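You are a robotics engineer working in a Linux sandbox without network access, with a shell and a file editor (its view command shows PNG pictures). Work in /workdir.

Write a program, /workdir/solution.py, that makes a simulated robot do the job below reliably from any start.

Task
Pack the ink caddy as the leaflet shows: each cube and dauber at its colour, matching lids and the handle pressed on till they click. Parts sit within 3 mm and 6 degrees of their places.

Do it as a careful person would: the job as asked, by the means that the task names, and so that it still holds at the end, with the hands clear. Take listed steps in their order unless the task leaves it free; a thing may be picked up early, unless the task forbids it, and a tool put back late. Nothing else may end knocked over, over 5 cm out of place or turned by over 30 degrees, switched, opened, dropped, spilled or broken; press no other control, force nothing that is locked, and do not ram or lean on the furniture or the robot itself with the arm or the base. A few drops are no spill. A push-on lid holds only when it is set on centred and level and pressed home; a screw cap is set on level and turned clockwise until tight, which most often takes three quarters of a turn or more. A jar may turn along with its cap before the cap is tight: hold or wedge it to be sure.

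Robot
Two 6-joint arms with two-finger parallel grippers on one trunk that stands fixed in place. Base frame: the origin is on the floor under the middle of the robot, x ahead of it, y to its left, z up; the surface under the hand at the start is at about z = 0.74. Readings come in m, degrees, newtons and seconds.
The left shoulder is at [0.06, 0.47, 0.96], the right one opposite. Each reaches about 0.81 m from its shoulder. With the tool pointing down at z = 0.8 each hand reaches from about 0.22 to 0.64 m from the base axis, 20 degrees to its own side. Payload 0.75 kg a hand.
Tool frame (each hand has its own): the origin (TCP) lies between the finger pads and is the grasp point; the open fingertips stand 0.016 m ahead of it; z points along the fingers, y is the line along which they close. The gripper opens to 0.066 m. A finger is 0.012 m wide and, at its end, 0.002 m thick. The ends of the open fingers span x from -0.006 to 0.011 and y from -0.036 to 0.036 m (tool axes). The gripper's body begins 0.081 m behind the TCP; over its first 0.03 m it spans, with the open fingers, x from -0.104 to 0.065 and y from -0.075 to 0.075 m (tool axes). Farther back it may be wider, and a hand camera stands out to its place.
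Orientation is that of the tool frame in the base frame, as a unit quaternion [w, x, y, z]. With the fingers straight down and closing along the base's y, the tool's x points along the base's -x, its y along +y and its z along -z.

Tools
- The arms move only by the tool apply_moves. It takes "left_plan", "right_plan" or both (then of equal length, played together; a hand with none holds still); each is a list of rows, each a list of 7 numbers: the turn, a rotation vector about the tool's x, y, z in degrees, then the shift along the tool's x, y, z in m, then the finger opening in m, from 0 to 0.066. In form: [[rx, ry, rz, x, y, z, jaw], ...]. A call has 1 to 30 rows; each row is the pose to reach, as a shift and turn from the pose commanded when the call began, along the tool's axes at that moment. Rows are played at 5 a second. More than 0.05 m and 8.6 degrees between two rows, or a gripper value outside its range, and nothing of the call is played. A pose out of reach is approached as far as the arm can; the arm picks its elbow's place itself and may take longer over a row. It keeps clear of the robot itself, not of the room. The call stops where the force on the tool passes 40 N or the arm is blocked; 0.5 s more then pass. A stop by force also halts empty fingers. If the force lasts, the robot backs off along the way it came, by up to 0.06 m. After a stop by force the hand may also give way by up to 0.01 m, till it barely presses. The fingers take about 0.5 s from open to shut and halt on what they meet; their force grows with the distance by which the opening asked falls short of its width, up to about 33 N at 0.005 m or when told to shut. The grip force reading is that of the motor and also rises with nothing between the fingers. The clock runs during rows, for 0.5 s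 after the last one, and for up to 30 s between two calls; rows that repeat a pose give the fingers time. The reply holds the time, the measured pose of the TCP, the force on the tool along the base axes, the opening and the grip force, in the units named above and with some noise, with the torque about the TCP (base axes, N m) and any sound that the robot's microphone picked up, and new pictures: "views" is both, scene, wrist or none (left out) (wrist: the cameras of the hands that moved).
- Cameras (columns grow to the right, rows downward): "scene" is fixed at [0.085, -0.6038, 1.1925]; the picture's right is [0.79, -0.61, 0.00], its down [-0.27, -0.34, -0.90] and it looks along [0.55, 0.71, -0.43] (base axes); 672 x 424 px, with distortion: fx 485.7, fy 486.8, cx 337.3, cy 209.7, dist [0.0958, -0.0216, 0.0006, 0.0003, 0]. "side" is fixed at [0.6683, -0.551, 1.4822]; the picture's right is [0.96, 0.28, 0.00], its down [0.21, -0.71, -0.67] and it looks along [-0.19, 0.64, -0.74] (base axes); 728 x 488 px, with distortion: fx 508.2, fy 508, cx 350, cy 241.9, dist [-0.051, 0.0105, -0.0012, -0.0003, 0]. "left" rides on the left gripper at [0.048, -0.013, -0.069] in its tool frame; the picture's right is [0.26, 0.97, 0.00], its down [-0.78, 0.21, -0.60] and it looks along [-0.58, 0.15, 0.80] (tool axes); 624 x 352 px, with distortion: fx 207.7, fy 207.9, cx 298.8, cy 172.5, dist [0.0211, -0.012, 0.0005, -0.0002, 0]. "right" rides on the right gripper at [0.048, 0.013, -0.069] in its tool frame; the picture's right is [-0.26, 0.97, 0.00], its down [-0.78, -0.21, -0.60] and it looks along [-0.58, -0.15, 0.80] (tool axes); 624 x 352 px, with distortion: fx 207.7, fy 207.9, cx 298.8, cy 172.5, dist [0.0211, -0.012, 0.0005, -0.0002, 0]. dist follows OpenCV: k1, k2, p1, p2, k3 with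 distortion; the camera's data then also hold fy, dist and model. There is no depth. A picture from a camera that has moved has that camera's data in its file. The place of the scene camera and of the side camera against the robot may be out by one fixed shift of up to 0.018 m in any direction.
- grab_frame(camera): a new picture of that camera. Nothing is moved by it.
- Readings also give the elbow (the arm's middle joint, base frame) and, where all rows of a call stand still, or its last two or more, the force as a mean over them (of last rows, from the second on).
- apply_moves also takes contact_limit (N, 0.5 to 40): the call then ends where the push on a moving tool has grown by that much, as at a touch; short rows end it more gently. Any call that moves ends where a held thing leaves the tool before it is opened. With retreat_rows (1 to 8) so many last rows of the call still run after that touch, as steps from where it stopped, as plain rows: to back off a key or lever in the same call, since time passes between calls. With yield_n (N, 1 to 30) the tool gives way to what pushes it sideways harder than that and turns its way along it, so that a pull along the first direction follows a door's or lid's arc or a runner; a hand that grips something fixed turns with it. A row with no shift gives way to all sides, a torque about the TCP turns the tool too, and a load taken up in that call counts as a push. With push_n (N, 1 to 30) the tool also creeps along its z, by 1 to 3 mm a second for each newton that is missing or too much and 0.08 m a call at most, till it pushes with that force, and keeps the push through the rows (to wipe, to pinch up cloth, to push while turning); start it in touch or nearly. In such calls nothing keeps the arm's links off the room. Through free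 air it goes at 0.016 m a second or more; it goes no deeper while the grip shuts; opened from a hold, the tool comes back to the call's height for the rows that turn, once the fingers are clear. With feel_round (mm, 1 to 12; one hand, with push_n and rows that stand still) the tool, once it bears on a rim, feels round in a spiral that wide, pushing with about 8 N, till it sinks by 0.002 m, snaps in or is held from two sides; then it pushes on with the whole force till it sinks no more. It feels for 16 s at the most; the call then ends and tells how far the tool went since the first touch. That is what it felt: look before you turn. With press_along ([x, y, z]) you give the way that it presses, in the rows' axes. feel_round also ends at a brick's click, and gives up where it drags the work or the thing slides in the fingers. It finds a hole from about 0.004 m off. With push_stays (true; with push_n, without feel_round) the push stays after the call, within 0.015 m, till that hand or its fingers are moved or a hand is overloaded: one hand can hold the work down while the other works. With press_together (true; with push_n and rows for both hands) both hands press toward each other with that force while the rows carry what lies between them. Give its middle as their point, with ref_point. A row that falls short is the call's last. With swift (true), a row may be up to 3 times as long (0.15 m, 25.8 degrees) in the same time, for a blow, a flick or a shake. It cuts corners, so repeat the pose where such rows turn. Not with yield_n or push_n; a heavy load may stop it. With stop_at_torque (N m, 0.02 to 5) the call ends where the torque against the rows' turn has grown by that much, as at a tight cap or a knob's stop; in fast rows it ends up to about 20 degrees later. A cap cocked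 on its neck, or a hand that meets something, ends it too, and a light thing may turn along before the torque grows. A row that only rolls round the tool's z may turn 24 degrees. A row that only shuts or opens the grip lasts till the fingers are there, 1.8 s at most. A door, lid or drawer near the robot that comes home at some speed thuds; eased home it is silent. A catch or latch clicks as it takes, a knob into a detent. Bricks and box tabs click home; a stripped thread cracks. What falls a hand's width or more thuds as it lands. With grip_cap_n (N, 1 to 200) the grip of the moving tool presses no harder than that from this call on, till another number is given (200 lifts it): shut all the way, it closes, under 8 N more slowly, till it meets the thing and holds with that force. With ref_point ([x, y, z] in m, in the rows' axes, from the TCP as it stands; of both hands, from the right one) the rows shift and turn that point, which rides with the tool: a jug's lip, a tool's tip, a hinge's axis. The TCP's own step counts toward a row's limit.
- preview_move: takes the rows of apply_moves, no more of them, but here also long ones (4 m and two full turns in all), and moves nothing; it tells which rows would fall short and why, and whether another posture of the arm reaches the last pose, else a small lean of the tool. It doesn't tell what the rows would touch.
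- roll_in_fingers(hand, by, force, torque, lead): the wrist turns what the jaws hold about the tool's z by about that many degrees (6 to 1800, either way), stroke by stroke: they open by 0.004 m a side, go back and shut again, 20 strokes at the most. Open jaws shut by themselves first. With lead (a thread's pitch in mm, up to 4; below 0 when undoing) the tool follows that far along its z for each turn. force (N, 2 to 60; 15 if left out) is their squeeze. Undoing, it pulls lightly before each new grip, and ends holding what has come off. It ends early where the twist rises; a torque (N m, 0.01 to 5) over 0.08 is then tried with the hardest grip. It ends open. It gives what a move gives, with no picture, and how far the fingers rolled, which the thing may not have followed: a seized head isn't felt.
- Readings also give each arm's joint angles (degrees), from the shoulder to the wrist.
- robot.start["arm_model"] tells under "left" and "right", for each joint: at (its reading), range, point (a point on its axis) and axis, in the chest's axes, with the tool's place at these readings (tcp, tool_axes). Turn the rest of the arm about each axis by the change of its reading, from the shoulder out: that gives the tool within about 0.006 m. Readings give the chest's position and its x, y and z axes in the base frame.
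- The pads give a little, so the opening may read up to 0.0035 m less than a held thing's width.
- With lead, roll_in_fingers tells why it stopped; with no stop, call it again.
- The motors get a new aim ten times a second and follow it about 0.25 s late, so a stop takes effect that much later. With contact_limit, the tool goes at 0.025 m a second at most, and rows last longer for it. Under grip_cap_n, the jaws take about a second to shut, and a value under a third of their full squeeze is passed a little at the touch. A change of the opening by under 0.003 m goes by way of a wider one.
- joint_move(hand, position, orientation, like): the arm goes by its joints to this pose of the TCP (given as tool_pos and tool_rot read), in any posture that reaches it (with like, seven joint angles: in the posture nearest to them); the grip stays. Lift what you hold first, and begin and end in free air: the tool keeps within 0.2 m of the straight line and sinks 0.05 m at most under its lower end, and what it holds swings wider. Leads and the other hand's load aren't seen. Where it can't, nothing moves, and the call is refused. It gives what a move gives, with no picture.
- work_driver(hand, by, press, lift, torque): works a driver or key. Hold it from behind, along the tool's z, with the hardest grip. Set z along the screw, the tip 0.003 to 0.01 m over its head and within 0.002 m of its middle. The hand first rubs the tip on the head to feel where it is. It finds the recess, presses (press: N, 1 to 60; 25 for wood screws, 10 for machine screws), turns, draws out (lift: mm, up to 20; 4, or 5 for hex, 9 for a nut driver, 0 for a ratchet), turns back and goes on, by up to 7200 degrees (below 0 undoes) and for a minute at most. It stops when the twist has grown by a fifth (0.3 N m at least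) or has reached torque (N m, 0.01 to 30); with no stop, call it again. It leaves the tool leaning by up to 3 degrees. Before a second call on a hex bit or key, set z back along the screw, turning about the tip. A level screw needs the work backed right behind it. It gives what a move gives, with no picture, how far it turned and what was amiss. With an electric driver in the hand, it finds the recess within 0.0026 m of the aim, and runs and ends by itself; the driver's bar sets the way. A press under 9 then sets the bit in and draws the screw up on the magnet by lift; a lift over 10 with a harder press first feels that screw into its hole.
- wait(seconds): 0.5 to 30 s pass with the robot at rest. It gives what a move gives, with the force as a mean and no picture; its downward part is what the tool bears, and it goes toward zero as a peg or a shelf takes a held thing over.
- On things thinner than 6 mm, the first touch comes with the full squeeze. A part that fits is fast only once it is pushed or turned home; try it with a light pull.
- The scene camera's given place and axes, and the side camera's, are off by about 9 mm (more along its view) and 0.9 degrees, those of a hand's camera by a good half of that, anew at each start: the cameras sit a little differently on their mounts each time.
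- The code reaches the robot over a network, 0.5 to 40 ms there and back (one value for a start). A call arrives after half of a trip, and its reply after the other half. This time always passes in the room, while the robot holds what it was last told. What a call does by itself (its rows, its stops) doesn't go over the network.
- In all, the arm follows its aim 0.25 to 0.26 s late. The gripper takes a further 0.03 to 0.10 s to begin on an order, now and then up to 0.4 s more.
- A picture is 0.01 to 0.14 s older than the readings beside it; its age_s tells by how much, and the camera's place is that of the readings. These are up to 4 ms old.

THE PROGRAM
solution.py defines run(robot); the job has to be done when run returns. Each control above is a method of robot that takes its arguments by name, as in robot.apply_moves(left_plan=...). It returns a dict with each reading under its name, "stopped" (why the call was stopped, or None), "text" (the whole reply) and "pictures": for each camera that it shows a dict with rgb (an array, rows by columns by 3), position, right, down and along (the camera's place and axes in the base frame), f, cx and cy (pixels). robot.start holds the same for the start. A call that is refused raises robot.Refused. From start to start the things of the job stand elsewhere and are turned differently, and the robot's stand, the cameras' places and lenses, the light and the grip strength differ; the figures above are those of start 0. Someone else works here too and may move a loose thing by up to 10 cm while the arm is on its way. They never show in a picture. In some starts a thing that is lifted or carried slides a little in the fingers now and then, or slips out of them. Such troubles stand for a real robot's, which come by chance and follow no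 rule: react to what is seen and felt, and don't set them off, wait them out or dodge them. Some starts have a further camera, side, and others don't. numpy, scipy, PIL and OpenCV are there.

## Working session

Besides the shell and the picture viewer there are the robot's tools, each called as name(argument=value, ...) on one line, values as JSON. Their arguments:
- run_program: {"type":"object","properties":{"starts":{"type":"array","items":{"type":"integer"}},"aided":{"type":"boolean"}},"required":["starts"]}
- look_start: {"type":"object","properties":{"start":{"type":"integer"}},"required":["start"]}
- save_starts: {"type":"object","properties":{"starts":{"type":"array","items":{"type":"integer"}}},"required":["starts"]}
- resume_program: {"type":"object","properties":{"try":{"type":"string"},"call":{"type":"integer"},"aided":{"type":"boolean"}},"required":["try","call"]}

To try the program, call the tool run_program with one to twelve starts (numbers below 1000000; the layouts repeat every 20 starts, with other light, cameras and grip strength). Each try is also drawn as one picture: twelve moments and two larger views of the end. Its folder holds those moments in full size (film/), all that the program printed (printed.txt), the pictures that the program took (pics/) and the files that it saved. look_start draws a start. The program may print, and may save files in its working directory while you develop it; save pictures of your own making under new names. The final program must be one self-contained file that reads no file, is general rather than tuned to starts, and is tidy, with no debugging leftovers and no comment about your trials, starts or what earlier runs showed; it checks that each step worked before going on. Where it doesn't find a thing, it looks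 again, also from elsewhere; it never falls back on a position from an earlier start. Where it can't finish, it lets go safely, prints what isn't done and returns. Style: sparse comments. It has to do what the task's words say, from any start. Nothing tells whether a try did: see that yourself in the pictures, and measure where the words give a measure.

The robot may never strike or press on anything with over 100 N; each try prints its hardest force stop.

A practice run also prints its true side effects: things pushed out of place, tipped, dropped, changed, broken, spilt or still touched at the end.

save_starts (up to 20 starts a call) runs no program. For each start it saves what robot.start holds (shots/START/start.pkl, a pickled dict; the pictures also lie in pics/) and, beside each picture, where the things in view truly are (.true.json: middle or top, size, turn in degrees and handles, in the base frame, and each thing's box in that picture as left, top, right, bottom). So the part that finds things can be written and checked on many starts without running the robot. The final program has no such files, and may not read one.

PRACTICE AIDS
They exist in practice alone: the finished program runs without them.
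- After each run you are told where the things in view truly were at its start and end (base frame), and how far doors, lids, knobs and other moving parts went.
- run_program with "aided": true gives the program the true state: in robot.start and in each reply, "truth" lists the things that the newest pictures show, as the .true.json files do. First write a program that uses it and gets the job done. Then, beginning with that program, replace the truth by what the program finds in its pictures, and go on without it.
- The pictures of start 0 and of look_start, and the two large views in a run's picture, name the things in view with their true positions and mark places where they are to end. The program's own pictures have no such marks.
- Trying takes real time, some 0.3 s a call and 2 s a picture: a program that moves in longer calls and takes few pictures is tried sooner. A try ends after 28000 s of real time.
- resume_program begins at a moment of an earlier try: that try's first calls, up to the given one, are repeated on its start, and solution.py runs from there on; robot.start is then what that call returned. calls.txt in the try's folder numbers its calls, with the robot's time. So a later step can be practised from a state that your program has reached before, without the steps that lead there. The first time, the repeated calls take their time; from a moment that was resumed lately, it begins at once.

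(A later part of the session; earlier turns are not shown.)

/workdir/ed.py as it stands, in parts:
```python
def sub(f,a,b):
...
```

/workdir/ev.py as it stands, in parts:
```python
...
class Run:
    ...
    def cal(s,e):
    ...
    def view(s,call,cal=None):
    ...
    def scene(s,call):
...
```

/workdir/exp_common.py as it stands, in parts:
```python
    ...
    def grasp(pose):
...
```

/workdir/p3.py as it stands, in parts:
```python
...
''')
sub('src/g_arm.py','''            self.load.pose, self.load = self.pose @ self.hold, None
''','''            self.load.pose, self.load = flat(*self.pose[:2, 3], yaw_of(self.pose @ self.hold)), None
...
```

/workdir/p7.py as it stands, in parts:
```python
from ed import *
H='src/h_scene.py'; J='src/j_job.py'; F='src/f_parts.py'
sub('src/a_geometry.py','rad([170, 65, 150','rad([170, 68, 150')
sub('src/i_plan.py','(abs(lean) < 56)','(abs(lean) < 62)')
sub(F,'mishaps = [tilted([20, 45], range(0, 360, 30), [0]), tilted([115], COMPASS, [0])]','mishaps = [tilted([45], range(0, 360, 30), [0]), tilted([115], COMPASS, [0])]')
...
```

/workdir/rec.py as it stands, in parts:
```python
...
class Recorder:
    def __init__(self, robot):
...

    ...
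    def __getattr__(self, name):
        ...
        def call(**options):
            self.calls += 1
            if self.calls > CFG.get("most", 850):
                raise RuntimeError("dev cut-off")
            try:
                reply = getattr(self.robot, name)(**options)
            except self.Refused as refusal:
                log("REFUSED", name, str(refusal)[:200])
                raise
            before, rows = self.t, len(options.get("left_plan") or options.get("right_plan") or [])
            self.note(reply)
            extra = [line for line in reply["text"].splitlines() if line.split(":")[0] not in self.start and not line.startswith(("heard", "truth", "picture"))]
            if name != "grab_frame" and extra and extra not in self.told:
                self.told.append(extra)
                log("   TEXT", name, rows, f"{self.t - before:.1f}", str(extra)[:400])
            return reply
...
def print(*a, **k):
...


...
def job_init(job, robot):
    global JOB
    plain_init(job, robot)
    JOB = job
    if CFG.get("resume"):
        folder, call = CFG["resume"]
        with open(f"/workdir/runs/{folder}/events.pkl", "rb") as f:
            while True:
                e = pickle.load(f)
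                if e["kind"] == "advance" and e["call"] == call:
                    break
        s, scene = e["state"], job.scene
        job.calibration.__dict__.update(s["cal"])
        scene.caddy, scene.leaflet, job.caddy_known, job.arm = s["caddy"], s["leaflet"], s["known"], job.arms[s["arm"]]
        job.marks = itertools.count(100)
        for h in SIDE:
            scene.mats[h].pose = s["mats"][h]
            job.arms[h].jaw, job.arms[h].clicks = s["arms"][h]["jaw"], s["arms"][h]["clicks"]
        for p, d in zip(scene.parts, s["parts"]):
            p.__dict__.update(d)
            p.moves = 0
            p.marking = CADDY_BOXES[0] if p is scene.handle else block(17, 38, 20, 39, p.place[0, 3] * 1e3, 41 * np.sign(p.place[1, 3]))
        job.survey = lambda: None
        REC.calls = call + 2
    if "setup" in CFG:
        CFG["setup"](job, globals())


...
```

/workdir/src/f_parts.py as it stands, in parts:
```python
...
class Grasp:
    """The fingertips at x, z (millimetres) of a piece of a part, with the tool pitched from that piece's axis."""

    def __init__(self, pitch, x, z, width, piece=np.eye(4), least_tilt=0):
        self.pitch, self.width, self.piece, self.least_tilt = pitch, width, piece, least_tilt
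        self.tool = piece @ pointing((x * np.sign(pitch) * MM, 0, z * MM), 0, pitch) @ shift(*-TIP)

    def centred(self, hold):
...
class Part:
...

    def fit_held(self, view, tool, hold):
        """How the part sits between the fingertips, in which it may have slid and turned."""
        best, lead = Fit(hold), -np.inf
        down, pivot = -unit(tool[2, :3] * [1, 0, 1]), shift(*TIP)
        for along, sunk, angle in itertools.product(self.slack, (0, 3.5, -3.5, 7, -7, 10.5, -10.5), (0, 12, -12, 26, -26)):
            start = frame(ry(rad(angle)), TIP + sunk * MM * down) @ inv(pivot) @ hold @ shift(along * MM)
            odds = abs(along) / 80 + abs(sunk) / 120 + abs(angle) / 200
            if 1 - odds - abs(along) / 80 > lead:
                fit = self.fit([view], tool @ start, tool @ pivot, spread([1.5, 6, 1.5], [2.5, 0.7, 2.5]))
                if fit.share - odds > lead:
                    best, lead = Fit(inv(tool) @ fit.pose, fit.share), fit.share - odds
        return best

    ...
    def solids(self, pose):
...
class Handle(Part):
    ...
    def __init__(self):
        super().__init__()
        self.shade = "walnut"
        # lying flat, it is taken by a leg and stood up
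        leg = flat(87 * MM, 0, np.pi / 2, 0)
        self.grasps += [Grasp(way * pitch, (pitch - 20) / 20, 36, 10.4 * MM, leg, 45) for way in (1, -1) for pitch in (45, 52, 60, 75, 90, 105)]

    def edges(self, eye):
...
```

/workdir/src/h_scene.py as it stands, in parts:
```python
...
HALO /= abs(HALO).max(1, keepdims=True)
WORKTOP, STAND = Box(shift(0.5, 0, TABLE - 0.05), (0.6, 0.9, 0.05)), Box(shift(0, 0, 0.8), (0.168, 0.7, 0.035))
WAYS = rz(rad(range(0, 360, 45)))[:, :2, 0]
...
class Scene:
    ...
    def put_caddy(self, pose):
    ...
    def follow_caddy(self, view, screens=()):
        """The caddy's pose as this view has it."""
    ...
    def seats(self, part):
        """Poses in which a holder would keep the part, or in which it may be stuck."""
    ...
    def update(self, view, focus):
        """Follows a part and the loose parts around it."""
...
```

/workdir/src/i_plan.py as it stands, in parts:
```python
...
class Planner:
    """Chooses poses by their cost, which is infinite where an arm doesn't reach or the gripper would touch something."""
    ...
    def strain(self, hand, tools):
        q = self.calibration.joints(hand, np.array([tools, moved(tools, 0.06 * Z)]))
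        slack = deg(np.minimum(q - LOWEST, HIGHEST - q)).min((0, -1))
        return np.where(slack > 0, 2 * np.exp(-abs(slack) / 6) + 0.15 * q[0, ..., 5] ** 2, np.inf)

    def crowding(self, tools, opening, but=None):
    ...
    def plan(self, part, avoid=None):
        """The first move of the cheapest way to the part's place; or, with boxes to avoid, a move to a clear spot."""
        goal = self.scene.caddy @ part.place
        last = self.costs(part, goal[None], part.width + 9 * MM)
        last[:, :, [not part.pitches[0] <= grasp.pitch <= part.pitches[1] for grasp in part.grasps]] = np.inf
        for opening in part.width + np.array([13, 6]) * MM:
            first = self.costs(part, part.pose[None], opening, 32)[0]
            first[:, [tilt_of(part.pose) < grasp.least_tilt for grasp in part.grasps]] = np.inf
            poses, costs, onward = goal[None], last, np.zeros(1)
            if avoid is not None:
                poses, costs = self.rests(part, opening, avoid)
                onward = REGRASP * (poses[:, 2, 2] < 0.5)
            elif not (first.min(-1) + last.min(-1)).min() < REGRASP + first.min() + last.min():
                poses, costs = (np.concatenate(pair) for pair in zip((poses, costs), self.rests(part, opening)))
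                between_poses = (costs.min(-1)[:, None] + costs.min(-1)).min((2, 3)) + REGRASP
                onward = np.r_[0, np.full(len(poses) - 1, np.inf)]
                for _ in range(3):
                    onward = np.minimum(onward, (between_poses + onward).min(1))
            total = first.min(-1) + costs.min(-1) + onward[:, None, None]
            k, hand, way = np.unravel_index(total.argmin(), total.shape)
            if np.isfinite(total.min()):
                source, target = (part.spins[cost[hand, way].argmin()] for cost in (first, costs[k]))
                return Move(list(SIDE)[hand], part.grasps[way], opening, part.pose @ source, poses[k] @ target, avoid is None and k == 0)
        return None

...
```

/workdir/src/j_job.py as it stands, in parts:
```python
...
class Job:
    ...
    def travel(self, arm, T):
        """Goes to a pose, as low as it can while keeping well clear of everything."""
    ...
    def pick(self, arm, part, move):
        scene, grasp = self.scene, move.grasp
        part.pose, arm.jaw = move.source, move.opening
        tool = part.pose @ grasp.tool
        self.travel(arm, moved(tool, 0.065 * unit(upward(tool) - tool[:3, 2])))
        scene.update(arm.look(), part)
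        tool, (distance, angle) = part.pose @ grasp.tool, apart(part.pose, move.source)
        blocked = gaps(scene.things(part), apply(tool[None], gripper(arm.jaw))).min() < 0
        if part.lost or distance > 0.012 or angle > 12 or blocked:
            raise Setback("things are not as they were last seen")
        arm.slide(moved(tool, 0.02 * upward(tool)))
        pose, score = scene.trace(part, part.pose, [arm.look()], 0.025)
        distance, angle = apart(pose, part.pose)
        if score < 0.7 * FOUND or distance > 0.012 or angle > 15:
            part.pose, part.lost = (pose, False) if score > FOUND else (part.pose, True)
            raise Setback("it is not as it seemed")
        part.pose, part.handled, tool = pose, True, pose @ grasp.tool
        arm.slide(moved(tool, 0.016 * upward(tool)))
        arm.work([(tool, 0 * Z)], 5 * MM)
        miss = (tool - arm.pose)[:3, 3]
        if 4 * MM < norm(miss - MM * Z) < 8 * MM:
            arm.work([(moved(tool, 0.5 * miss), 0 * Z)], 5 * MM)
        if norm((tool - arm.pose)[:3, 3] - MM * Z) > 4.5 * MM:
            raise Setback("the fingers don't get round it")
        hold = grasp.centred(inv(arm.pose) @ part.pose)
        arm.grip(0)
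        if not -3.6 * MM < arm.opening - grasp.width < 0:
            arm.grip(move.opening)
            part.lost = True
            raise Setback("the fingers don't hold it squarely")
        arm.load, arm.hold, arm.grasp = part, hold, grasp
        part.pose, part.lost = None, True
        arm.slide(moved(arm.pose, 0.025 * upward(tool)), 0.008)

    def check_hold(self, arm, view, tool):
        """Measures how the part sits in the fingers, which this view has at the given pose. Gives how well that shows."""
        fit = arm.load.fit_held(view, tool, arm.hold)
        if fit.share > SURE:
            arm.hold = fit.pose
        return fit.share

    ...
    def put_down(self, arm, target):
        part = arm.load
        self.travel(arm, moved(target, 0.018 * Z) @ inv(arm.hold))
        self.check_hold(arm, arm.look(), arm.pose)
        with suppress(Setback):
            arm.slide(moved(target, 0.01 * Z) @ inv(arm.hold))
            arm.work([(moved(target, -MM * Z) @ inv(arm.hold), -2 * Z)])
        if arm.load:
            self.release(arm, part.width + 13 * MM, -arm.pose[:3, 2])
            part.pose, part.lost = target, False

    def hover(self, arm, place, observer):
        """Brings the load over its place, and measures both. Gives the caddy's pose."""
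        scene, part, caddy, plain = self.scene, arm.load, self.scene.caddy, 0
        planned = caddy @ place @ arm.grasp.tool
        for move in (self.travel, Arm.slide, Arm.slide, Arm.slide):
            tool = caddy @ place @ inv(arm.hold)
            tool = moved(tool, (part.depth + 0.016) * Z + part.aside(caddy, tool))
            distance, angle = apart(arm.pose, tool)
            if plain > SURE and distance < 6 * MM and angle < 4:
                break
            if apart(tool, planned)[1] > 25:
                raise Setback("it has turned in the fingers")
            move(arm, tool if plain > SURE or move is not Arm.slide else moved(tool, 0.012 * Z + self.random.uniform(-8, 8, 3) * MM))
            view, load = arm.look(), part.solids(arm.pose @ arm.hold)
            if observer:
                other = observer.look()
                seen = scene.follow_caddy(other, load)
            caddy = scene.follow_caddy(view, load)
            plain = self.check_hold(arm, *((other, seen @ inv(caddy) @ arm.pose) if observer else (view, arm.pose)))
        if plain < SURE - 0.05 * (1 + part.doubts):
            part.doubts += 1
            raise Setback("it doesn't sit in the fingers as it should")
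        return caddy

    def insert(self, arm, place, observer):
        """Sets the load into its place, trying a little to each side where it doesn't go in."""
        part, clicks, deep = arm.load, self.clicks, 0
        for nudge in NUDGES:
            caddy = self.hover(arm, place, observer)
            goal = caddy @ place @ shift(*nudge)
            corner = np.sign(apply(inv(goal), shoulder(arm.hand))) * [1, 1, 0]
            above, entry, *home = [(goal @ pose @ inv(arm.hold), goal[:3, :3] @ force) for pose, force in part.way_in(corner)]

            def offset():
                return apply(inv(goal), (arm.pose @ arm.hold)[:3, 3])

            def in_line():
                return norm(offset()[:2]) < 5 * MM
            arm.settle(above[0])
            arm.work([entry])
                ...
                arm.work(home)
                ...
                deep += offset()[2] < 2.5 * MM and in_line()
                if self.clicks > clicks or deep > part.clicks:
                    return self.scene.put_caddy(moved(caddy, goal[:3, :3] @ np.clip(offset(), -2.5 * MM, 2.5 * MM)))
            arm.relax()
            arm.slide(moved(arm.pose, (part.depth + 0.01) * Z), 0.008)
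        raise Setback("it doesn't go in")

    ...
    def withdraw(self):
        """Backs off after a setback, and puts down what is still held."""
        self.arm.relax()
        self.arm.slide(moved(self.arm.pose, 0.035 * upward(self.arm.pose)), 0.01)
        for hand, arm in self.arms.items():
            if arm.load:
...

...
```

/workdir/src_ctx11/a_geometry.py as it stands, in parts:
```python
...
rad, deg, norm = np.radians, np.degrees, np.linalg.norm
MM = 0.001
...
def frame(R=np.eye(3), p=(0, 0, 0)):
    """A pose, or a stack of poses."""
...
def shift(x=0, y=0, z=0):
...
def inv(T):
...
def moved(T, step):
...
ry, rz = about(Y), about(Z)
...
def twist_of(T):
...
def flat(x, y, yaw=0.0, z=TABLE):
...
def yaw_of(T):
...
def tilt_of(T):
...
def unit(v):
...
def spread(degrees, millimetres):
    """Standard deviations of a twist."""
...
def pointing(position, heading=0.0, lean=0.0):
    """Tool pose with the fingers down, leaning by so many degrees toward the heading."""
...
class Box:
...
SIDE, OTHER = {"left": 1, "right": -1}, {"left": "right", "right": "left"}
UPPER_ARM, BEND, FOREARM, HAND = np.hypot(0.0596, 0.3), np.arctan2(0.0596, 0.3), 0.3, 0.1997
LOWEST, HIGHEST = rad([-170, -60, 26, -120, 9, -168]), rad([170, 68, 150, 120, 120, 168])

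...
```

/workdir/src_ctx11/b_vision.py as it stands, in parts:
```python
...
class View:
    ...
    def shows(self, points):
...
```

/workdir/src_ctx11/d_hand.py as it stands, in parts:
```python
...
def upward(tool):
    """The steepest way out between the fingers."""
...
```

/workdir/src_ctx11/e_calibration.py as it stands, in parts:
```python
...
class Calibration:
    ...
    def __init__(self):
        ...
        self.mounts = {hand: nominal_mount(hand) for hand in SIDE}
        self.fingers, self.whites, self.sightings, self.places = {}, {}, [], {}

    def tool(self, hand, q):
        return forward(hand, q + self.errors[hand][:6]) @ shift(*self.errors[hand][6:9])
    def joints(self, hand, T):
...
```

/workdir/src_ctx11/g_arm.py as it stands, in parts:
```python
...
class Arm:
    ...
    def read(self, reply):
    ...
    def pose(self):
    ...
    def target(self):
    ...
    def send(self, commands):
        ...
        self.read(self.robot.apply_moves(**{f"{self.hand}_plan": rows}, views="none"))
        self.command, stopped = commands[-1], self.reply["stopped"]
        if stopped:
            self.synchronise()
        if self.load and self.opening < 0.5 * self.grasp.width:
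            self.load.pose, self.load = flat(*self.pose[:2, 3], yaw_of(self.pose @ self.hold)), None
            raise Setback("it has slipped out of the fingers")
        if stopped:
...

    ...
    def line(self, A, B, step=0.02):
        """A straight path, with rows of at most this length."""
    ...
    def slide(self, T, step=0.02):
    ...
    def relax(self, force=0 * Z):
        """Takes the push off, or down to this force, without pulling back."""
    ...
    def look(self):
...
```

```bash
cd /workdir && cat > b15.py <<'E'
from ev import *
done=set()
for folder in sorted(os.listdir('runs'))[::-1]:
    if folder[:3] not in ('023','024','025','026','027','028'): continue
    n=int(folder.split('start')[1])%20
    if n in done or not os.path.exists(f'runs/{folder}/events.pkl'): continue
    try: r=Run(folder)
    except Exception as e: continue
    adv=[e for e in r.events if e['kind']=='advance' and e['part']=='handle']
    if not adv: continue
    done.add(n); s=adv[0]['state']; m=s['mats']; h=s['parts'][-1]['pose']
    mv=[l.split('handle',1)[1].strip() for l in open(r.folder+'/log.txt') if 'move handle' in l][0]
    print(n,folder,*[f"{m[k][:2,3]*1e3} {deg(yaw_of(m[k])):.0f}" for k in m],mv)
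E
python b15.py | sort -n
```

```text
0 028_start40 [520.39 329.14] 2 [ 534.32 -219.04] 0 right pitch 15.0 open 29 from [ 602.1 -219.   794.5] tilt 0 lean 15 PACK lean 15
1 028_start41 [529.29 309.06] 0 [ 561.3  -239.09] -4 right pitch 22.5 open 29 from [ 628.9 -243.9  794.5] tilt 0 lean 23 PACK lean 23
2 028_start42 [528.02 334.28] 0 [ 545.5  -227.13] 2 right pitch 22.5 open 29 from [ 613.3 -224.6  794.5] tilt 0 lean 23 PACK lean 23
3 028_start43 [533.94 322.69] -1 [ 528.41 -226.73] -1 right pitch 15.0 open 29 from [ 596.2 -227.6  794.5] tilt 0 lean 15 PACK lean 15
4 028_start44 [524.07 329.74] -0 [ 550.05 -252.35] -7 right pitch 15.0 open 29 from [ 615.9 -262.1  794.9] tilt 0 lean 15 PACK lean 15
5 028_start45 [520.9  283.07] 0 [ 536.19 -262.81] -6 right pitch 15.0 open 29 from [ 606.  -269.   794.9] tilt 0 lean 15 PACK lean 15
6 028_start46 [525.86 280.23] 0 [ 542.08 -276.53] -2 right pitch 15.0 open 29 from [ 609.8 -279.   794.5] tilt 0 lean 15 PACK lean 15
7 027_start47 [531.15 331.09] -0 [ 539.15 -213.16] -3 right pitch 22.5 open 29 from [ 606.9 -216.2  794.5] tilt 0 lean 23 PACK lean 23
8 028_start48 [519.9  325.38] 2 [ 563.88 -213.75] 6 right pitch 45.0 open 29 from [ 631.4 -207.2  794.5] tilt 0 lean 45 to [520.   0. 740.] tilt 0 lean 45
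9 027_start29 [528.88 328.23] 0 [ 529.84 -222.14] -0 right pitch 15.0 open 29 from [ 597.6 -222.3  794.5] tilt 0 lean 15 PACK lean 15
10 027_start30 [532.95 275.25] -1 [ 528.7  -273.11] -1 right pitch 15.0 open 29 from [ 596.5 -273.9  794.5] tilt 0 lean 15 PACK lean 15
11 027_start51 [536.74 326.52] -1 [ 531.9  -222.94] -1 right pitch 15.0 open 29 from [ 599.7 -223.8  794.5] tilt 0 lean 15 PACK lean 15
12 026_start32 [526.9  328.95] -0 [ 528.27 -221.82] -0 right pitch 15.0 open 29 from [ 596.1 -221.8  794.5] tilt 0 lean 15 PACK lean 15
13 028_start53 [533.33 326.79] -0 [ 531.47 -220.65] -1 right pitch 15.0 open 29 from [ 597.3 -222.8  795.7] tilt 0 lean 15 PACK lean 15
14 027_start34 [528.88 328.94] -0 [ 529.34 -220.08] -0 right pitch 15.0 open 29 from [ 597.1 -220.3  794.5] tilt 0 lean 15 PACK lean 15
15 027_start55 [530.54 277.78] -0 [ 547.48 -292.74] 2 right pitch 15.0 open 29 from [ 620.6 -293.8  792.9] tilt 0 lean 15 PACK lean 15
16 028_start56 [522.25 330.62] 0 [ 527.2  -226.88] -2 right pitch 15.0 open 29 from [ 595.  -229.1  794.5] tilt 0 lean 15 PACK lean 15
17 026_start37 [528.22 339.14] 1 [ 537.91 -211.92] 1 right pitch 22.5 open 29 from [ 606.9 -211.1  795. ] tilt 0 lean 22 PACK lean 23
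18 027_start58 [531.54 328.12] -0 [ 539.45 -207.62] 1 right pitch 22.5 open 29 from [ 607.2 -206.9  794.5] tilt 0 lean 23 PACK lean 23
19 028_start59 [523.59 327.5 ] -1 [ 522.61 -224.13] -0 right pitch 15.0 open 29 from [ 590.4 -224.3  794.5] tilt 0 lean 15 PACK lean 15
```

```bash
cd /workdir && cat > b16.py <<'E'
from ev import *
import re
np.set_printoptions(precision=1,suppress=True,linewidth=200)
def one(folder):
    r=Run(folder); out=[]
    cs=[e for e in r.events if e['kind']=='look' and e['by']=='hover' and 'handle' in [a['load'] for a in e['state']['arms'].values()]]
    if not cs: return ''
    a,b=cs[:2]
    sc=r.scene(a['call']); h=sc.handle; v=r.view(a['call']); o=r.view(b['call']); hold=a['state']['arms'][a['hand']]['hold']
    load=h.solids(v.tool@hold); seen=sc.follow_caddy(o,load); cad=sc.follow_caddy(v,load); o.pose=cad@inv(seen)@o.pose
    s=f"{folder} {a['hand'][0]} "
    for views in ([v],[o],[v,o]):
        f=h.fit(views,v.tool@hold,v.tool@shift(*TIP),spread([1.5,6,1.5],[2.5,.7,2.5])); t=twist_of(inv(v.tool@hold)@f.pose)*[57,57,57,1e3,1e3,1e3]
        s+=f"| {f.share:.2f} rot {t[0]:4.1f} {t[1]:4.1f} {t[2]:4.1f} foot {t[3]:4.1f} {t[4]:4.1f} {t[5]:4.1f} "
    L=open(r.folder+'/log.txt').read().split('advance handle 1')[1]; w=re.findall(r' work (\[.*?\]\[.*?\])',L)
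    return s+' '.join(w[:2])
if __name__=='__main__':
    import multiprocessing as mp
    with mp.Pool(2) as p: print('\n'.join(filter(None,p.map(one,[f for f in sorted(os.listdir('runs')) if f[:3] in('027','028')],1))))
E
export OMP_NUM_THREADS=1; python b16.py
```

```text
027_start22 r | 0.86 rot  0.1  0.0  0.0 foot  0.0  0.3  0.6 | 0.62 rot -0.1  0.0 -0.1 foot -0.9 -0.2  0.6 | 0.69 rot -0.3 -0.1  0.0 foot -0.9 -0.3  0.7 [-1.1  0.3  6. ][0.2 0.2 0.2] [-0.4 -0.3  1.1][ 0.1 -0.1  0.1]
027_start29 r | 0.88 rot -0.3 -0.6  0.2 foot  0.9 -0.5 -0.5 | 0.66 rot -0.3  0.0  0.0 foot -0.5 -0.4 -0.2 | 0.68 rot -0.3  0.0 -0.1 foot -0.4 -0.6 -0.3 [-2.   0.8  5.7][0.1 0.4 0.3] [-0.4 -0.5  0.9][-0.2  0.   0.3]
027_start30 r | 0.96 rot  0.0 -0.2 -0.0 foot  0.3  0.1 -0.3 | 0.73 rot -0.0 -0.3 -0.1 foot -0.6 -0.1  2.0 | 0.77 rot -0.1 -0.4  0.0 foot -0.6 -0.1 -0.2 [-1.5  2.   5. ][0.3 0.1 0.2] [-0.2 -0.7  0.5][-0.2 -0.  -0. ]
027_start34 r | 0.86 rot -0.3 -0.0 -0.2 foot  0.1 -0.2 -0.3 | 0.74 rot -0.6 -0.2 -0.0 foot  0.1 -0.7 -0.1 | 0.76 rot -0.7  0.1 -0.2 foot  0.1 -0.7 -0.1 [-0.3  0.4  9. ][ 0.1 -0.2  0.2] [ 0.2 -0.2 -0.4][ 0.1 -0.3  0. ]
027_start47 r | 0.96 rot -0.2 -0.4  0.1 foot  0.6 -0.3 -0.6 | 0.73 rot -0.1  0.1  0.3 foot  0.4 -0.2  1.8 | 0.72 rot -0.5 -0.1  0.1 foot  0.7 -0.6 -0.3 [-1.2  0.9  6.3][0.2 0.1 0.4] [-0.6 -0.1  0.8][ 0.1 -0.2  0.1]
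027_start51 r | 0.79 rot -0.1  0.0  0.1 foot  0.1  0.0  0.3 | 0.67 rot -0.4  0.3  0.2 foot  0.1 -0.6  0.4 | 0.71 rot -0.5  0.3  0.0 foot  0.2 -0.5  0.5 [-1.8 -1.4  6.2][-0.2  0.3  0.1] [0.  0.  0.8][ 0.2 -0.2  0.1]
027_start55 r | 0.93 rot -0.2 -0.6  0.2 foot  0.9 -0.2 -0.3 | 0.67 rot  0.4  0.3  0.2 foot -1.3  0.5  1.6 | 0.72 rot -0.2 -0.6  0.2 foot -0.8  0.0  0.3 [-0.9  0.9  6.5][-0.1  0.2  0.1] [-0.9 -0.  -1.3][ 0.1  0.3 -0. ]
027_start56 r | 0.65 rot  0.2  0.3 -0.0 foot -0.5  0.3  0.5 | 0.22 rot  0.0  0.0  0.5 foot  1.9  0.0  0.6 | 0.32 rot  0.3 -0.0  0.1 foot  1.7  0.5  0.6 [-1.5  0.6  9.6][0.1 0.2 0.2] [-5.8 -0.8  4.9][ 0.3  0.6 -0.1]
027_start58 r | 0.97 rot -0.2 -0.7  0.3 foot  1.0 -0.5 -0.1 | 0.67 rot  0.5 -0.6 -0.0 foot -2.1  0.8  0.8 | 0.71 rot  0.2 -0.7  0.3 foot -2.3  0.5  0.8 [-1.2  1.6  8.3][ 0.   0.3 -0.1] [-0.9  0.3 -1.6][ 0.1  0.2 -0. ]
028_start39 r | 0.94 rot -0.4 -0.7  0.0 foot  1.1 -0.5 -0.6 | 0.70 rot  0.2 -0.8 -0.0 foot  0.1  0.3 -0.3 | 0.75 rot -0.0 -0.8  0.1 foot  0.0  0.1 -0.3 [-1.2  1.4  8.1][0.1 0.2 0.1] [-1.2  0.7 -1.9][0.2 0.3 0.2]
028_start40 r | 0.87 rot -0.2 -0.5  0.1 foot  0.8 -0.1 -0.3 | 0.74 rot  0.5 -0.5  0.1 foot  0.8  0.9  2.2 | 0.69 rot  0.2 -0.2  0.1 foot  0.6  0.5  0.1 [-1.1  1.5  6.1][0.1 0.3 0.2] [-0.6 -0.4  0.6][-0.2 -0.   0. ]
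028_start41 r | 0.88 rot  0.0  0.3  0.0 foot -0.3  0.1  0.1 | 0.73 rot  0.2  0.4  0.2 foot -1.5  0.3  0.7 | 0.76 rot -0.2  0.4  0.0 foot -1.4 -0.0  0.6 [-3.8 -0.3 10.6][-0.   0.5 -0.1] [-1.  -1.1  6.2][-0.5  0.2  0.1]
028_start42 r | 0.92 rot -0.2 -0.2 -0.0 foot  0.4 -0.4  0.0 | 0.72 rot -0.1  0.2 -0.4 foot -1.7 -0.2  1.0 | 0.74 rot -0.9 -0.1 -0.1 foot -1.7 -1.2  0.7 [-1.1  0.8  6.6][-0.   0.2  0.2] [-0.9  0.3 -1.1][-0.   0.2  0.2]
028_start43 r | 0.93 rot -0.1 -0.3  0.0 foot  0.6  0.1  0.0 | 0.62 rot  0.2  0.7  0.8 foot -0.2  0.1  1.0 | 0.71 rot -0.1 -0.1 -0.0 foot  0.7  0.0  0.2 [-1.4 -0.6  9.9][-0.   0.1  0. ] [-4.6  2.2  4.4][ 0.2 -0.1  0.5]
028_start44 r | 0.88 rot -0.3  0.0  0.0 foot  0.0 -0.1  0.3 | 0.61 rot -0.2 -0.2  0.3 foot  1.9 -0.4  1.9 | 0.64 rot -0.4  0.1 -0.0 foot  1.9 -0.4 -0.3 [-1.7 -1.9  4.3][-0.5  0.6 -0.1] [-0.9 -0.4  0.7][-0.3  0.3 -0. ]
028_start45 r | 0.96 rot -0.1 -0.4  0.1 foot  0.5 -0.3  0.4 | 0.71 rot -0.1 -0.4  0.0 foot  0.6 -0.1  1.0 | 0.75 rot -0.2 -0.5  0.1 foot  0.6 -0.2  0.9 [-0.9  0.7  6.2][0.1 0.1 0.1] [-1.   0.2 -1.9][0.1 0.2 0. ]
028_start46 r | 0.88 rot  0.1  0.0 -0.1 foot  0.2  0.3  0.5 | 0.67 rot  0.3  0.4  0.0 foot -1.7  0.4  1.8 | 0.74 rot  0.1 -0.2 -0.1 foot -1.4  0.4  0.9 [-1.  -1.1  6.5][-0.2  0.2  0. ] [ 0.5 -1.1 -0.6][-0.  0.  0.]
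028_start48 r | 0.86 rot -0.0  0.2  0.0 foot  0.4  0.2  0.9 | 0.65 rot  0.1 -0.1  0.1 foot -0.1  0.1  0.9 | 0.70 rot -0.1  0.0  0.1 foot -0.1  0.1  1.0 [-0.7 -1.3  8.2][-0.1 -0.  -0.1] [-0.2  0.1 -1.5][ 0.2 -0.  -0.1]
028_start53 r | 0.79 rot -0.3  2.7  0.0 foot -3.9 -0.0 -3.3 | 0.60 rot  0.7 -0.2  0.2 foot -0.9  1.1 -0.0 | 0.53 rot  0.7 -0.1  0.1 foot -0.8  1.2  0.2 [-1.5  1.   9.6][ 0.   0.1 -0.2] [-2.1  0.3 -1.7][0.2 0.1 0.2]
028_start56 r | 0.91 rot -0.2 -0.6 -0.0 foot  1.0 -0.1 -0.6 | 0.74 rot  0.1 -0.3  0.3 foot  2.2  0.2  1.6 | 0.75 rot  0.1 -0.3 -0.1 foot  2.4  0.1 -0.8 [-1.4  0.4  7.6][-0.   0.2  0.2] [-0.6 -0.4  1. ][-0.2 -0.1  0.2]
028_start59 r | 0.88 rot -0.5 -1.3  0.1 foot  1.8 -0.9 -0.5 | 0.72 rot  0.2 -0.4  0.3 foot  0.0  0.3  0.5 | 0.69 rot -0.0 -0.5  0.3 foot  0.1  0.0  0.5 [-1.4  1.1  6.6][0.1 0.3 0.2] [-1.6  0.8 -1.7][0.  0.5 0.3]
```

```bash
cd /workdir && python - <<'E'
from ed import *
sub('src/a_geometry.py','rad([170, 68, 150, 120, 120, 168])','rad([170, 67, 150, 120, 120, 168])')
f='src/e_calibration.py'
sub(f,'''        self.fingers, self.whites, self.sightings, self.places = {}, {}, [], {}
''','''        self.fingers, self.whites, self.sightings, self.places = {}, {}, [], {}
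        self.dead_ends = {hand: [] for hand in SIDE}
''')
f='src/f_parts.py'
sub(f,'''    def __init__(self, pitch, x, z, width, piece=np.eye(4), least_tilt=0):
        self.pitch, self.width, self.piece, self.least_tilt = pitch, width, piece, least_tilt
        self.tool = piece @ pointing((x * np.sign(pitch) * MM, 0, z * MM), 0, pitch) @ shift(*-TIP)
''','''    def __init__(self, pitch, x, z, width, piece=np.eye(4), overhung=False):
        self.pitch, self.width, self.piece, self.overhung = pitch, width, piece, overhung
        self.tool = piece @ pointing((x * np.sign(pitch) * MM, 0, z * MM), 0, pitch) @ shift(*-TIP)

    def way_out(self, tool):
        return -tool[:3, 2] if self.overhung else upward(tool)
''')
sub(f,'''        # lying flat, it is taken by a leg and stood up
        leg = flat(87 * MM, 0, np.pi / 2, 0)
        self.grasps += [Grasp(way * pitch, (pitch - 20) / 20, 36, 10.4 * MM, leg, 45) for way in (1, -1) for pitch in (45, 52, 60, 75, 90, 105)]
''','''        # where it lies flat or stands far away, it is taken by a leg
        leg = flat(87 * MM, 0, np.pi / 2, 0)
        self.grasps = [grasp for grasp in self.grasps if abs(grasp.pitch) <= 30]
        self.grasps += [Grasp(way * pitch, (pitch - 20) / 20, 36, 10.4 * MM, leg, True) for way in (1, -1) for pitch in (45, 52, 60, 75, 90, 105)]
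''')
sub(f,'def fit_held(self, view, tool, hold):','def fit_held(self, views, tool, hold):')
sub(f,'fit = self.fit([view], tool @ start, tool @ pivot','fit = self.fit(views, tool @ start, tool @ pivot')
f='src/g_arm.py'
sub(f,'''        self.command, stopped = commands[-1], self.reply["stopped"]
        if stopped:
''','''        self.command, stopped = commands[-1], self.reply["stopped"]
        if "out of reach" in self.reply["text"]:
            self.calibration.dead_ends[self.hand].append(self.q)
            stopped = stopped or "out of reach"
        if stopped:
''')
f='src/h_scene.py'
sub(f,'Box(shift(0, 0, 0.8), (0.168, 0.7, 0.035))','Box(shift(0, 0, 0.8), (0.178, 0.7, 0.043))')
f='src/i_plan.py'
sub(f,'''        return np.where(slack > 0, 2 * np.exp(-abs(slack) / 6) + 0.15 * q[0, ..., 5] ** 2, np.inf)
''','''        shunned = sum(10 * np.exp(-(norm(q[0] - end, axis=-1) / rad(10)) ** 2) for end in self.calibration.dead_ends[hand])
        return np.where(slack > 0, 2 * np.exp(-abs(slack) / 6) + 0.15 * q[0, ..., 5] ** 2 + shunned, np.inf)
''')
sub(f,'''            first[:, [tilt_of(part.pose) < grasp.least_tilt for grasp in part.grasps]] = np.inf
''','')
f='src/j_job.py'
sub(f,'''        part.pose, arm.jaw = move.source, move.opening
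        tool = part.pose @ grasp.tool
        self.travel(arm, moved(tool, 0.065 * unit(upward(tool) - tool[:3, 2])))
''','''        part.pose, arm.jaw, arm.grasp = move.source, move.opening, grasp
        tool = part.pose @ grasp.tool
        self.travel(arm, moved(tool, 0.065 * unit(grasp.way_out(tool) - tool[:3, 2])))
''')
sub(f,'arm.slide(moved(tool, 0.02 * upward(tool)))','arm.slide(moved(tool, 0.02 * grasp.way_out(tool)))')
sub(f,'arm.slide(moved(tool, 0.016 * upward(tool)))','arm.slide(moved(tool, 0.016 * grasp.way_out(tool)))')
sub(f,'arm.load, arm.hold, arm.grasp = part, hold, grasp','arm.load, arm.hold = part, hold')
sub(f,'''    def check_hold(self, arm, view, tool):
        """Measures how the part sits in the fingers, which this view has at the given pose. Gives how well that shows."""
        fit = arm.load.fit_held(view, tool, arm.hold)
''','''    def check_hold(self, arm, views):
        """Measures how the part sits in the fingers. Gives how well that shows."""
        fit = arm.load.fit_held(views, arm.pose, arm.hold)
''')
sub(f,'self.check_hold(arm, arm.look(), arm.pose)','self.check_hold(arm, [arm.look()])')
sub(f,'''            view, load = arm.look(), part.solids(arm.pose @ arm.hold)
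            if observer:
                other = observer.look()
                seen = scene.follow_caddy(other, load)
            caddy = scene.follow_caddy(view, load)
            plain = self.check_hold(arm, *((other, seen @ inv(caddy) @ arm.pose) if observer else (view, arm.pose)))
''','''            views, load = [watcher.look() for watcher in (observer, arm) if watcher], part.solids(arm.pose @ arm.hold)
            sights = [scene.follow_caddy(view, load) for view in views]
            caddy = sights[-1]
            for view, seen in zip(views, sights):
                view.pose = caddy @ inv(seen) @ view.pose
            plain = self.check_hold(arm, views)
''')
sub(f,'return norm(offset()[:2]) < 5 * MM','return norm(offset()[:2]) < 6.5 * MM')
sub(f,'''                if self.clicks > clicks or deep > part.clicks:
                    return self.scene.put_caddy(moved(caddy, goal[:3, :3] @ np.clip(offset(), -2.5 * MM, 2.5 * MM)))
            arm.relax()
''','''            if self.clicks == clicks and deep <= part.clicks:
                arm.relax()
            if self.clicks > clicks or deep > part.clicks:
                return self.scene.put_caddy(moved(caddy, goal[:3, :3] @ np.clip(offset(), -2.5 * MM, 2.5 * MM)))
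''')
sub(f,'''        self.arm.relax()
        self.arm.slide(moved(self.arm.pose, 0.035 * upward(self.arm.pose)), 0.01)
''','''        last = self.arm
        last.relax()
        last.slide(moved(last.pose, 0.035 * (upward if last.load or not last.grasp else last.grasp.way_out)(last.pose)), 0.01)
''')
sub('rec.py','''not line.startswith(("heard", "truth", "picture"))]''','''not line.startswith(("heard", "truth", "picture")) and "mean force" not in line and "joints allow" not in line]''')
sub('rec.py','''        job.calibration.__dict__.update(s["cal"])
''','''        job.calibration.__dict__.update(s["cal"])
        job.inspect, first = (lambda: None), job.advance
        job.advance = lambda part: (job.__dict__.pop("inspect", None), first(part))[1]
''')
E
cat > b17.py <<'E'
from ev import *
r=Run('028_start48'); e=[e for e in r.events if e['kind']=='advance' and e['part']=='handle'][0]
lean=lambda T: deg(np.arctan2(-T[2,0],-T[2,2]))
for dx,dy,a in ((-30,0,0),(-15,0,0),(-8,0,0),(0,0,0),(20,0,0),(20,30,-8),(40,-50,8),(60,0,0)):
    sc=r.scene(e['call']); cal=r.cal(e); m=sc.mats['right']; m.pose=moved(m.pose,np.array([dx,dy,0])*MM)@frame(rz(rad(a))); h=sc.handle; h.pose=sc.seats(h)[0]
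    sc.leaflet=moved(sc.leaflet,max(dx,0)*MM*X); mv=Planner(sc,cal).plan(h)
    print(dx,dy,a,h.pose[:2,3],mv and (mv.hand,mv.grasp.pitch,mv.grasp.overhung,mv.packs,mv.target[:3,3],round(deg(yaw_of(mv.target))),deg(cal.joints(mv.hand,mv.source@mv.grasp.tool))))
E
./mk.sh; OMP_NUM_THREADS=1 python b17.py
```

```text
-30 0 0 [ 0.6  -0.21] ('right', np.float64(22.5), False, np.True_, array([0.33, 0.01, 0.76]), 5, array([ 18.94,  55.76,  44.43,  19.58,  78.17, -80.57]))
-15 0 0 [ 0.62 -0.21] ('right', np.float64(30.0), False, np.False_, array([0.52, 0.  , 0.74]), 60, array([ 16.07,  59.92,  38.46,  27.19,  80.18, -84.08]))
-8 0 0 [ 0.62 -0.21] ('right', 45, True, np.False_, array([ 0.34, -0.3 ,  0.74]), 30, array([ 21.34,  40.14,  94.77, -84.47,  13.09,  93.41]))
0 0 0 [ 0.63 -0.21] ('right', 45, True, np.False_, array([ 0.34, -0.3 ,  0.74]), 30, array([ 20.99,  41.17,  92.61, -78.68,  13.07,  87.27]))
20 0 0 [ 0.65 -0.21] ('right', 45, True, np.False_, array([ 0.34, -0.3 ,  0.74]), 30, array([ 20.15,  43.85,  86.95, -64.1 ,  13.59,  71.84]))
20 30 -8 [ 0.65 -0.19] ('right', 45, True, np.False_, array([ 0.34, -0.3 ,  0.74]), 30, array([ 25.18,  44.47,  85.65, -69.04,  22.9 ,  85.66]))
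40 -50 8 [ 0.67 -0.25] ('right', 45, True, np.False_, array([ 0.34, -0.3 ,  0.74]), 30, array([12.41, 46.34, 81.74,  4.88,  9.61, -7.81]))
60 0 0 [ 0.69 -0.21] ('right', 45, True, np.False_, array([ 0.34, -0.3 ,  0.74]), 30, array([ 18.65,  49.94,  74.23, -40.17,  17.11,  46.36]))
```

```bash
cd /workdir && echo 'resume=("028_start48",473); most=600' > cfg.py
```

```text
(no output)
```

resume_program(try="028_start48", call=473, aided=true)

```text
start 48: the program ran to its end; ended at 1231 s after 127 calls; force stops 0; side effects: none; picture: runs/032_start48/film.png
truly, at the start (base frame, m): weighted ink caddy middle [0.486, 0.037, 0.756], turned 5.0 degrees; red ink cube middle [0.417, 0.304, 0.756], turned 76.0 degrees; red dauber middle [0.716, 0.387, 0.764], turned 136.0 degrees; orange ink cube middle [0.523, 0.392, 0.759], turned -89.0 degrees; orange dauber middle [0.59, 0.261, 0.773], turned -89.0 degrees; yellow ink cube middle [0.415, 0.227, 0.755], turned -4.0 degrees; yellow dauber middle [0.654, 0.353, 0.764], turned -54.0 degrees; green ink cube middle [0.483, 0.177, 0.756], turned -144.0 degrees; green dauber middle [0.644, 0.21, 0.748], turned -89.0 degrees; blue ink cube middle [0.536, 0.294, 0.759], turned 62.0 degrees; blue dauber middle [0.703, 0.315, 0.764], turned -3.0 degrees; purple ink cube middle [0.439, 0.363, 0.759], turned 113.0 degrees; purple dauber middle [0.589, 0.301, 0.773], turned -89.0 degrees; red lid middle [0.586, -0.311, 0.754], turned 8.0 degrees; orange lid middle [0.508, -0.327, 0.754], turned 47.0 degrees; yellow lid middle [0.519, -0.13, 0.754], turned 3.0 degrees
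truly, at the end (base frame, m): weighted ink caddy middle [0.333, 0.002, 0.756], turned 5.0 degrees; red ink cube middle [0.271, 0.048, 0.767], turned 5.0 degrees; red dauber middle [0.265, 0.02, 0.796], turned 50.0 degrees; orange ink cube middle [0.328, 0.054, 0.764], turned -175.0 degrees; orange dauber middle [0.321, 0.023, 0.796], turned -113.0 degrees; yellow ink cube middle [0.377, 0.057, 0.768], turned -85.0 degrees; yellow dauber middle [0.379, 0.027, 0.796], turned -124.0 degrees; green ink cube middle [0.274, -0.053, 0.768], turned -175.0 degrees; green dauber middle [0.27, -0.011, 0.796], turned -74.0 degrees; blue ink cube middle [0.329, -0.043, 0.77], turned 5.0 degrees; blue dauber middle [0.325, -0.007, 0.796], turned -73.0 degrees; purple ink cube middle [0.382, -0.038, 0.77], turned 5.0 degrees; purple dauber middle [0.382, -0.004, 0.796], turned -158.0 degrees; red lid middle [0.247, 0.118, 0.745], turned -69.0 degrees; orange lid middle [0.318, 0.064, 0.775], turned 92.0 degrees; yellow lid middle [0.38, 0.057, 0.778], turned 95.0 degrees
handle, the caddy is not where it was
handle, the caddy is not to be seen
the caddy is not where it was
the caddy is not to be seen
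the caddy is not to be seen
2046, in run
    job.finish()
    ~~~~~~~~~~^^
  File "solution.py", line 2039, in finish
    if self.attempt(self.clear_hands):
       ~~~~~~~~~~~~^^^^^^^^^^^^^^^^^^
  File "solution.py", line 2002, in attempt
    action(*arguments)
    ~~~~~~^^^^^^^^^^^^
  File "solution.py", line 1638, in clear_hands
    self.travel(self.arms[hand], parking(hand))
    ~~~~~~~~~~~^^^^^^^^^^^^^^^^^^^^^^^^^^^^^^^^
  File "solution.py", line 1633, in travel
    arm.play(best[0])
    ~~~~~~~~^^^^^^^^^
  File "solution.py", line 1129, in play
    self.send(rows[k:k + 30])
    ~~~~~~~~~^^^^^^^^^^^^^^^^
  File "solution.py", line 1101, in send
    self.read(self.robot.apply_moves(**{f"{self.hand}_plan": rows}, views="none"))
              ~~~~~~~~~~~~~~~~~~~~~~^^^^^^^^^^^^^^^^^^^^^^^^^^^^^^^^^^^^^^^^^^^^^
  File "solution.py", line 2078, in call
    raise RuntimeError("dev cut-off")
RuntimeError: dev cut-off
```

```bash
cd /workdir && cut -c1-220 runs/032_start48/log.txt | grep -v "not seated\|seatfit" | head -60
```

```text
 475  943.5     1 advance handle 1 caddy [328.9  13. ]
 475  943.5     3   move handle right pitch 45 open 29 from [ 631.4 -207.2  794.5] tilt 0 lean 45 to [ 340. -300.  740.] tilt 0 lean 45
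 478  953.4     5     update  [2.6 1.3 0.2][ 0.2 -0.4 -0.3]  []
 480  956.6     5     close 0.55 [1.1 1.8 0.7][ 0.  -0.2  3.7] 
 482  959.9     5     work miss [-0.1 -0.3  0.2] [-4.3, -2.2, 3.6]
 483  961.0     5     gripped 0.0092
 487  974.6     6     held 0.88 [ 2.1 -0.3 -1.1][-0.8  5.8 -0.7]
 489  978.8     6     work miss [2.4 0.2 1.9] [-3.8, -1.0, 7.8]
 492  982.8     6 advance handle 2 caddy [328.9  13. ]
 492  982.8     6   move handle right pitch 7.5 open 29 from [ 340.  -300.   785.5] tilt 0 lean 7 PACK lean 7
 495  990.9     7     update  [-1.1  1.   0.8][ 0.3  0.  -1. ]  []
 497  992.6     7     close 0.84 [ 0.5 -0.6 -0.5][-0.1 -0.  -0.1] 
 499  995.5     7     work miss [ 0.7 -0.7 -0.8] [0.7, 1.0, 2.8]
 500  996.6     7     gripped 0.015
 505 1010.7     7     fit follow_caddy 0.26 26 [0.  0.5 0.6][-0.3 -0.4 -0.2]
 505 1010.7     7     fit follow_caddy 0.49 55 [ 3.1 -3.   3.8][-0.5  1.2  0.1]
 505 1010.7     7     fit follow_caddy 0.35 41 [ 2.2 -0.3  3.8][-0.4 -0.9 -0. ]
 505 1010.7     8     fit follow_caddy 0.21 23 [1.1 1.5 2.9][0.2 0.1 0.2]
 505 1010.7     8     fit follow_caddy 0.19 18 [ 3.7 -0.   1. ][ 0.   0.1 -0.1]
 505 1010.7     8     fit follow_caddy 0.25 26 [ 4.6 -0.3 -1.3][ 0.1 -0.2 -0.5]
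 505 1010.7     8     fit follow_caddy 0.23 19 [ 5.  -0.6  2. ][-0.2  0.1  0.8]
 505 1010.7     8     fit follow_caddy 0.35 33 [4.3 3.7 5.6][-0.7 -0.9 -0.2]
 505 1010.7     8     fit follow_caddy 0.74 74 [ 5.4 -5.7  0.9][-0.1 -0.3  0.4]
 505 1010.7     8     fit follow_caddy 0.41 22 [-0.8  1.6  0.4][-0.1 -0.2  0.2]
 505 1010.7     8     fit follow_caddy 0.38 15 [0.1 1.6 0.6][ 0.1 -0.2 -0.1]
 505 1010.7     8     fit follow_caddy 0.38 14 [-0.4 -1.7  0.8][-0.   0.1 -0.2]
 505 1010.7     8     fit follow_caddy 0.41 22 [-0.8 -3.3  0.5][-0.2 -0.2  0.1]
 505 1010.7     8     fit follow_caddy 0.45 29 [-3.4 -1.7  0.1][-0.3 -0.7 -0.2]
 505 1010.7     8     fit follow_caddy 0.44 29 [-2.3  1.5  0.7][ 0.4 -0.4 -0. ]
 505 1010.7     8     fit follow_caddy 0.43 27 [-2.2  2.1 -4.1][ 0.8  0.6 -1. ]
 505 1010.7     8     fit follow_caddy 0.27 9 [ 1.6  4.2 -3.6][ 0.  -0.2  0.1]
 505 1010.7     8     fit follow_caddy 0.23 8 [-0.6  2.4 -4.3][ 0.   0.4 -0.4]
 505 1010.7     8     fit follow_caddy 0.26 14 [0.3 1.7 0.5][-0.1 -0.3  0.1]
 505 1010.7     8     fit follow_caddy 0.15 9 [ 3.1  0.4 -1.7][0.1 0.2 0.3]
 505 1010.7     8     fit follow_caddy 0.30 15 [ 0.6 -0.2 -0.2][-0.1 -0.1  0.5]
 505 1010.7     8     fit follow_caddy 0.33 24 [0.3 2.9 1.3][ 0.2 -0.2  0. ]
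 505 1010.7     8     fit follow_caddy 0.44 29 [3.7 1.6 0.7][ 0.3 -0.2 -0.1]
 505 1010.7     8     fit follow_caddy 0.25 17 [0.4 0.5 0.7][ 0.2 -0.  -0.2]
 505 1010.7     8     fit follow_caddy 0.14 6 [ 1.7  2.3 -0.4][-0.1 -0.1  0.6]
 505 1010.7     9     fit follow_caddy 0.10 5 [-2.   0.4 -1.7][ 0.4  0.  -0.4]
 505 1010.7     9   SETBACK handle, the caddy is not where it was
 511 1033.7    11     held 0.86 [0.9 0.3 2.5][ 0.8  0.4 -0. ]
 513 1037.3    11     work miss [-0.2 -0.7  2.3] [-2.5, -2.5, 20.6]
 518 1045.8    12     fit sight_caddy 0.50 66 [-0.4  2.   1. ][-0.3  0.   0.2]
 520 1050.3    13     fit sight_caddy 0.64 55 [0.  2.2 0.7][0.1 0.  0.2]
 522 1053.5    13     fit sight_caddy 0.60 84 [-0.6  2.1  0.5][0.  0.1 0.2]
 524 1056.8    15     fit sight_caddy 0.58 64 [-0.2  1.9  0.9][0.  0.2 0.2]
 526 1061.0    16     fit sight_caddy 0.68 67 [-0.1  2.2  1. ][0.  0.1 0.2]
 526 1061.0    16   SETBACK handle, the caddy is not to be seen
 530 1069.3    17     fit sight_caddy 0.46 67 [-0.7  1.9  1.2][-0.1  0.1  0.1]
 532 1073.7    18     fit sight_caddy 0.61 56 [0.1 2.4 0.9][0.1 0.1 0.3]
 534 1076.9    18     fit sight_caddy 0.65 84 [-0.2  2.   0.4][ 0.1 -0.1  0.2]
 536 1080.1    19     fit sight_caddy 0.64 62 [0.1 0.6 0.6][ 0.2  0.2 -0.1]
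 538 1084.3    21     fit sight_caddy 0.76 66 [0.1 0.1 1. ][-0.1  0.1 -0.2]
 541 1095.9    21     fit sight_caddy 0.65 82 [ 0.1 -1.4 -0.4][ 0.1 -0.1  0.1]
 543 1100.5    22     fit sight_caddy 0.71 53 [ 0.3 -0.9 -0.5][ 0.  -0.   0.1]
 545 1103.1    22     fit sight_caddy 0.61 81 [-0.4 -0.1 -0.7][-0.2 -0.1  0. ]
 547 1106.2    23     fit sight_caddy 0.68 68 [-0.3 -0.1 -0.6][-0.2  0.   0. ]
 549 1110.3    24     fit sight_caddy 0.65 76 [-0.7  0.3 -0.7][ 0.1 -0.4  0. ]
 549 1110.3    27   solve 26 rms [0.3 0.3 0.2 0.9 0.9 0.8] max [0.8 0.6 0.6 3.4 3.7 2.5]
```

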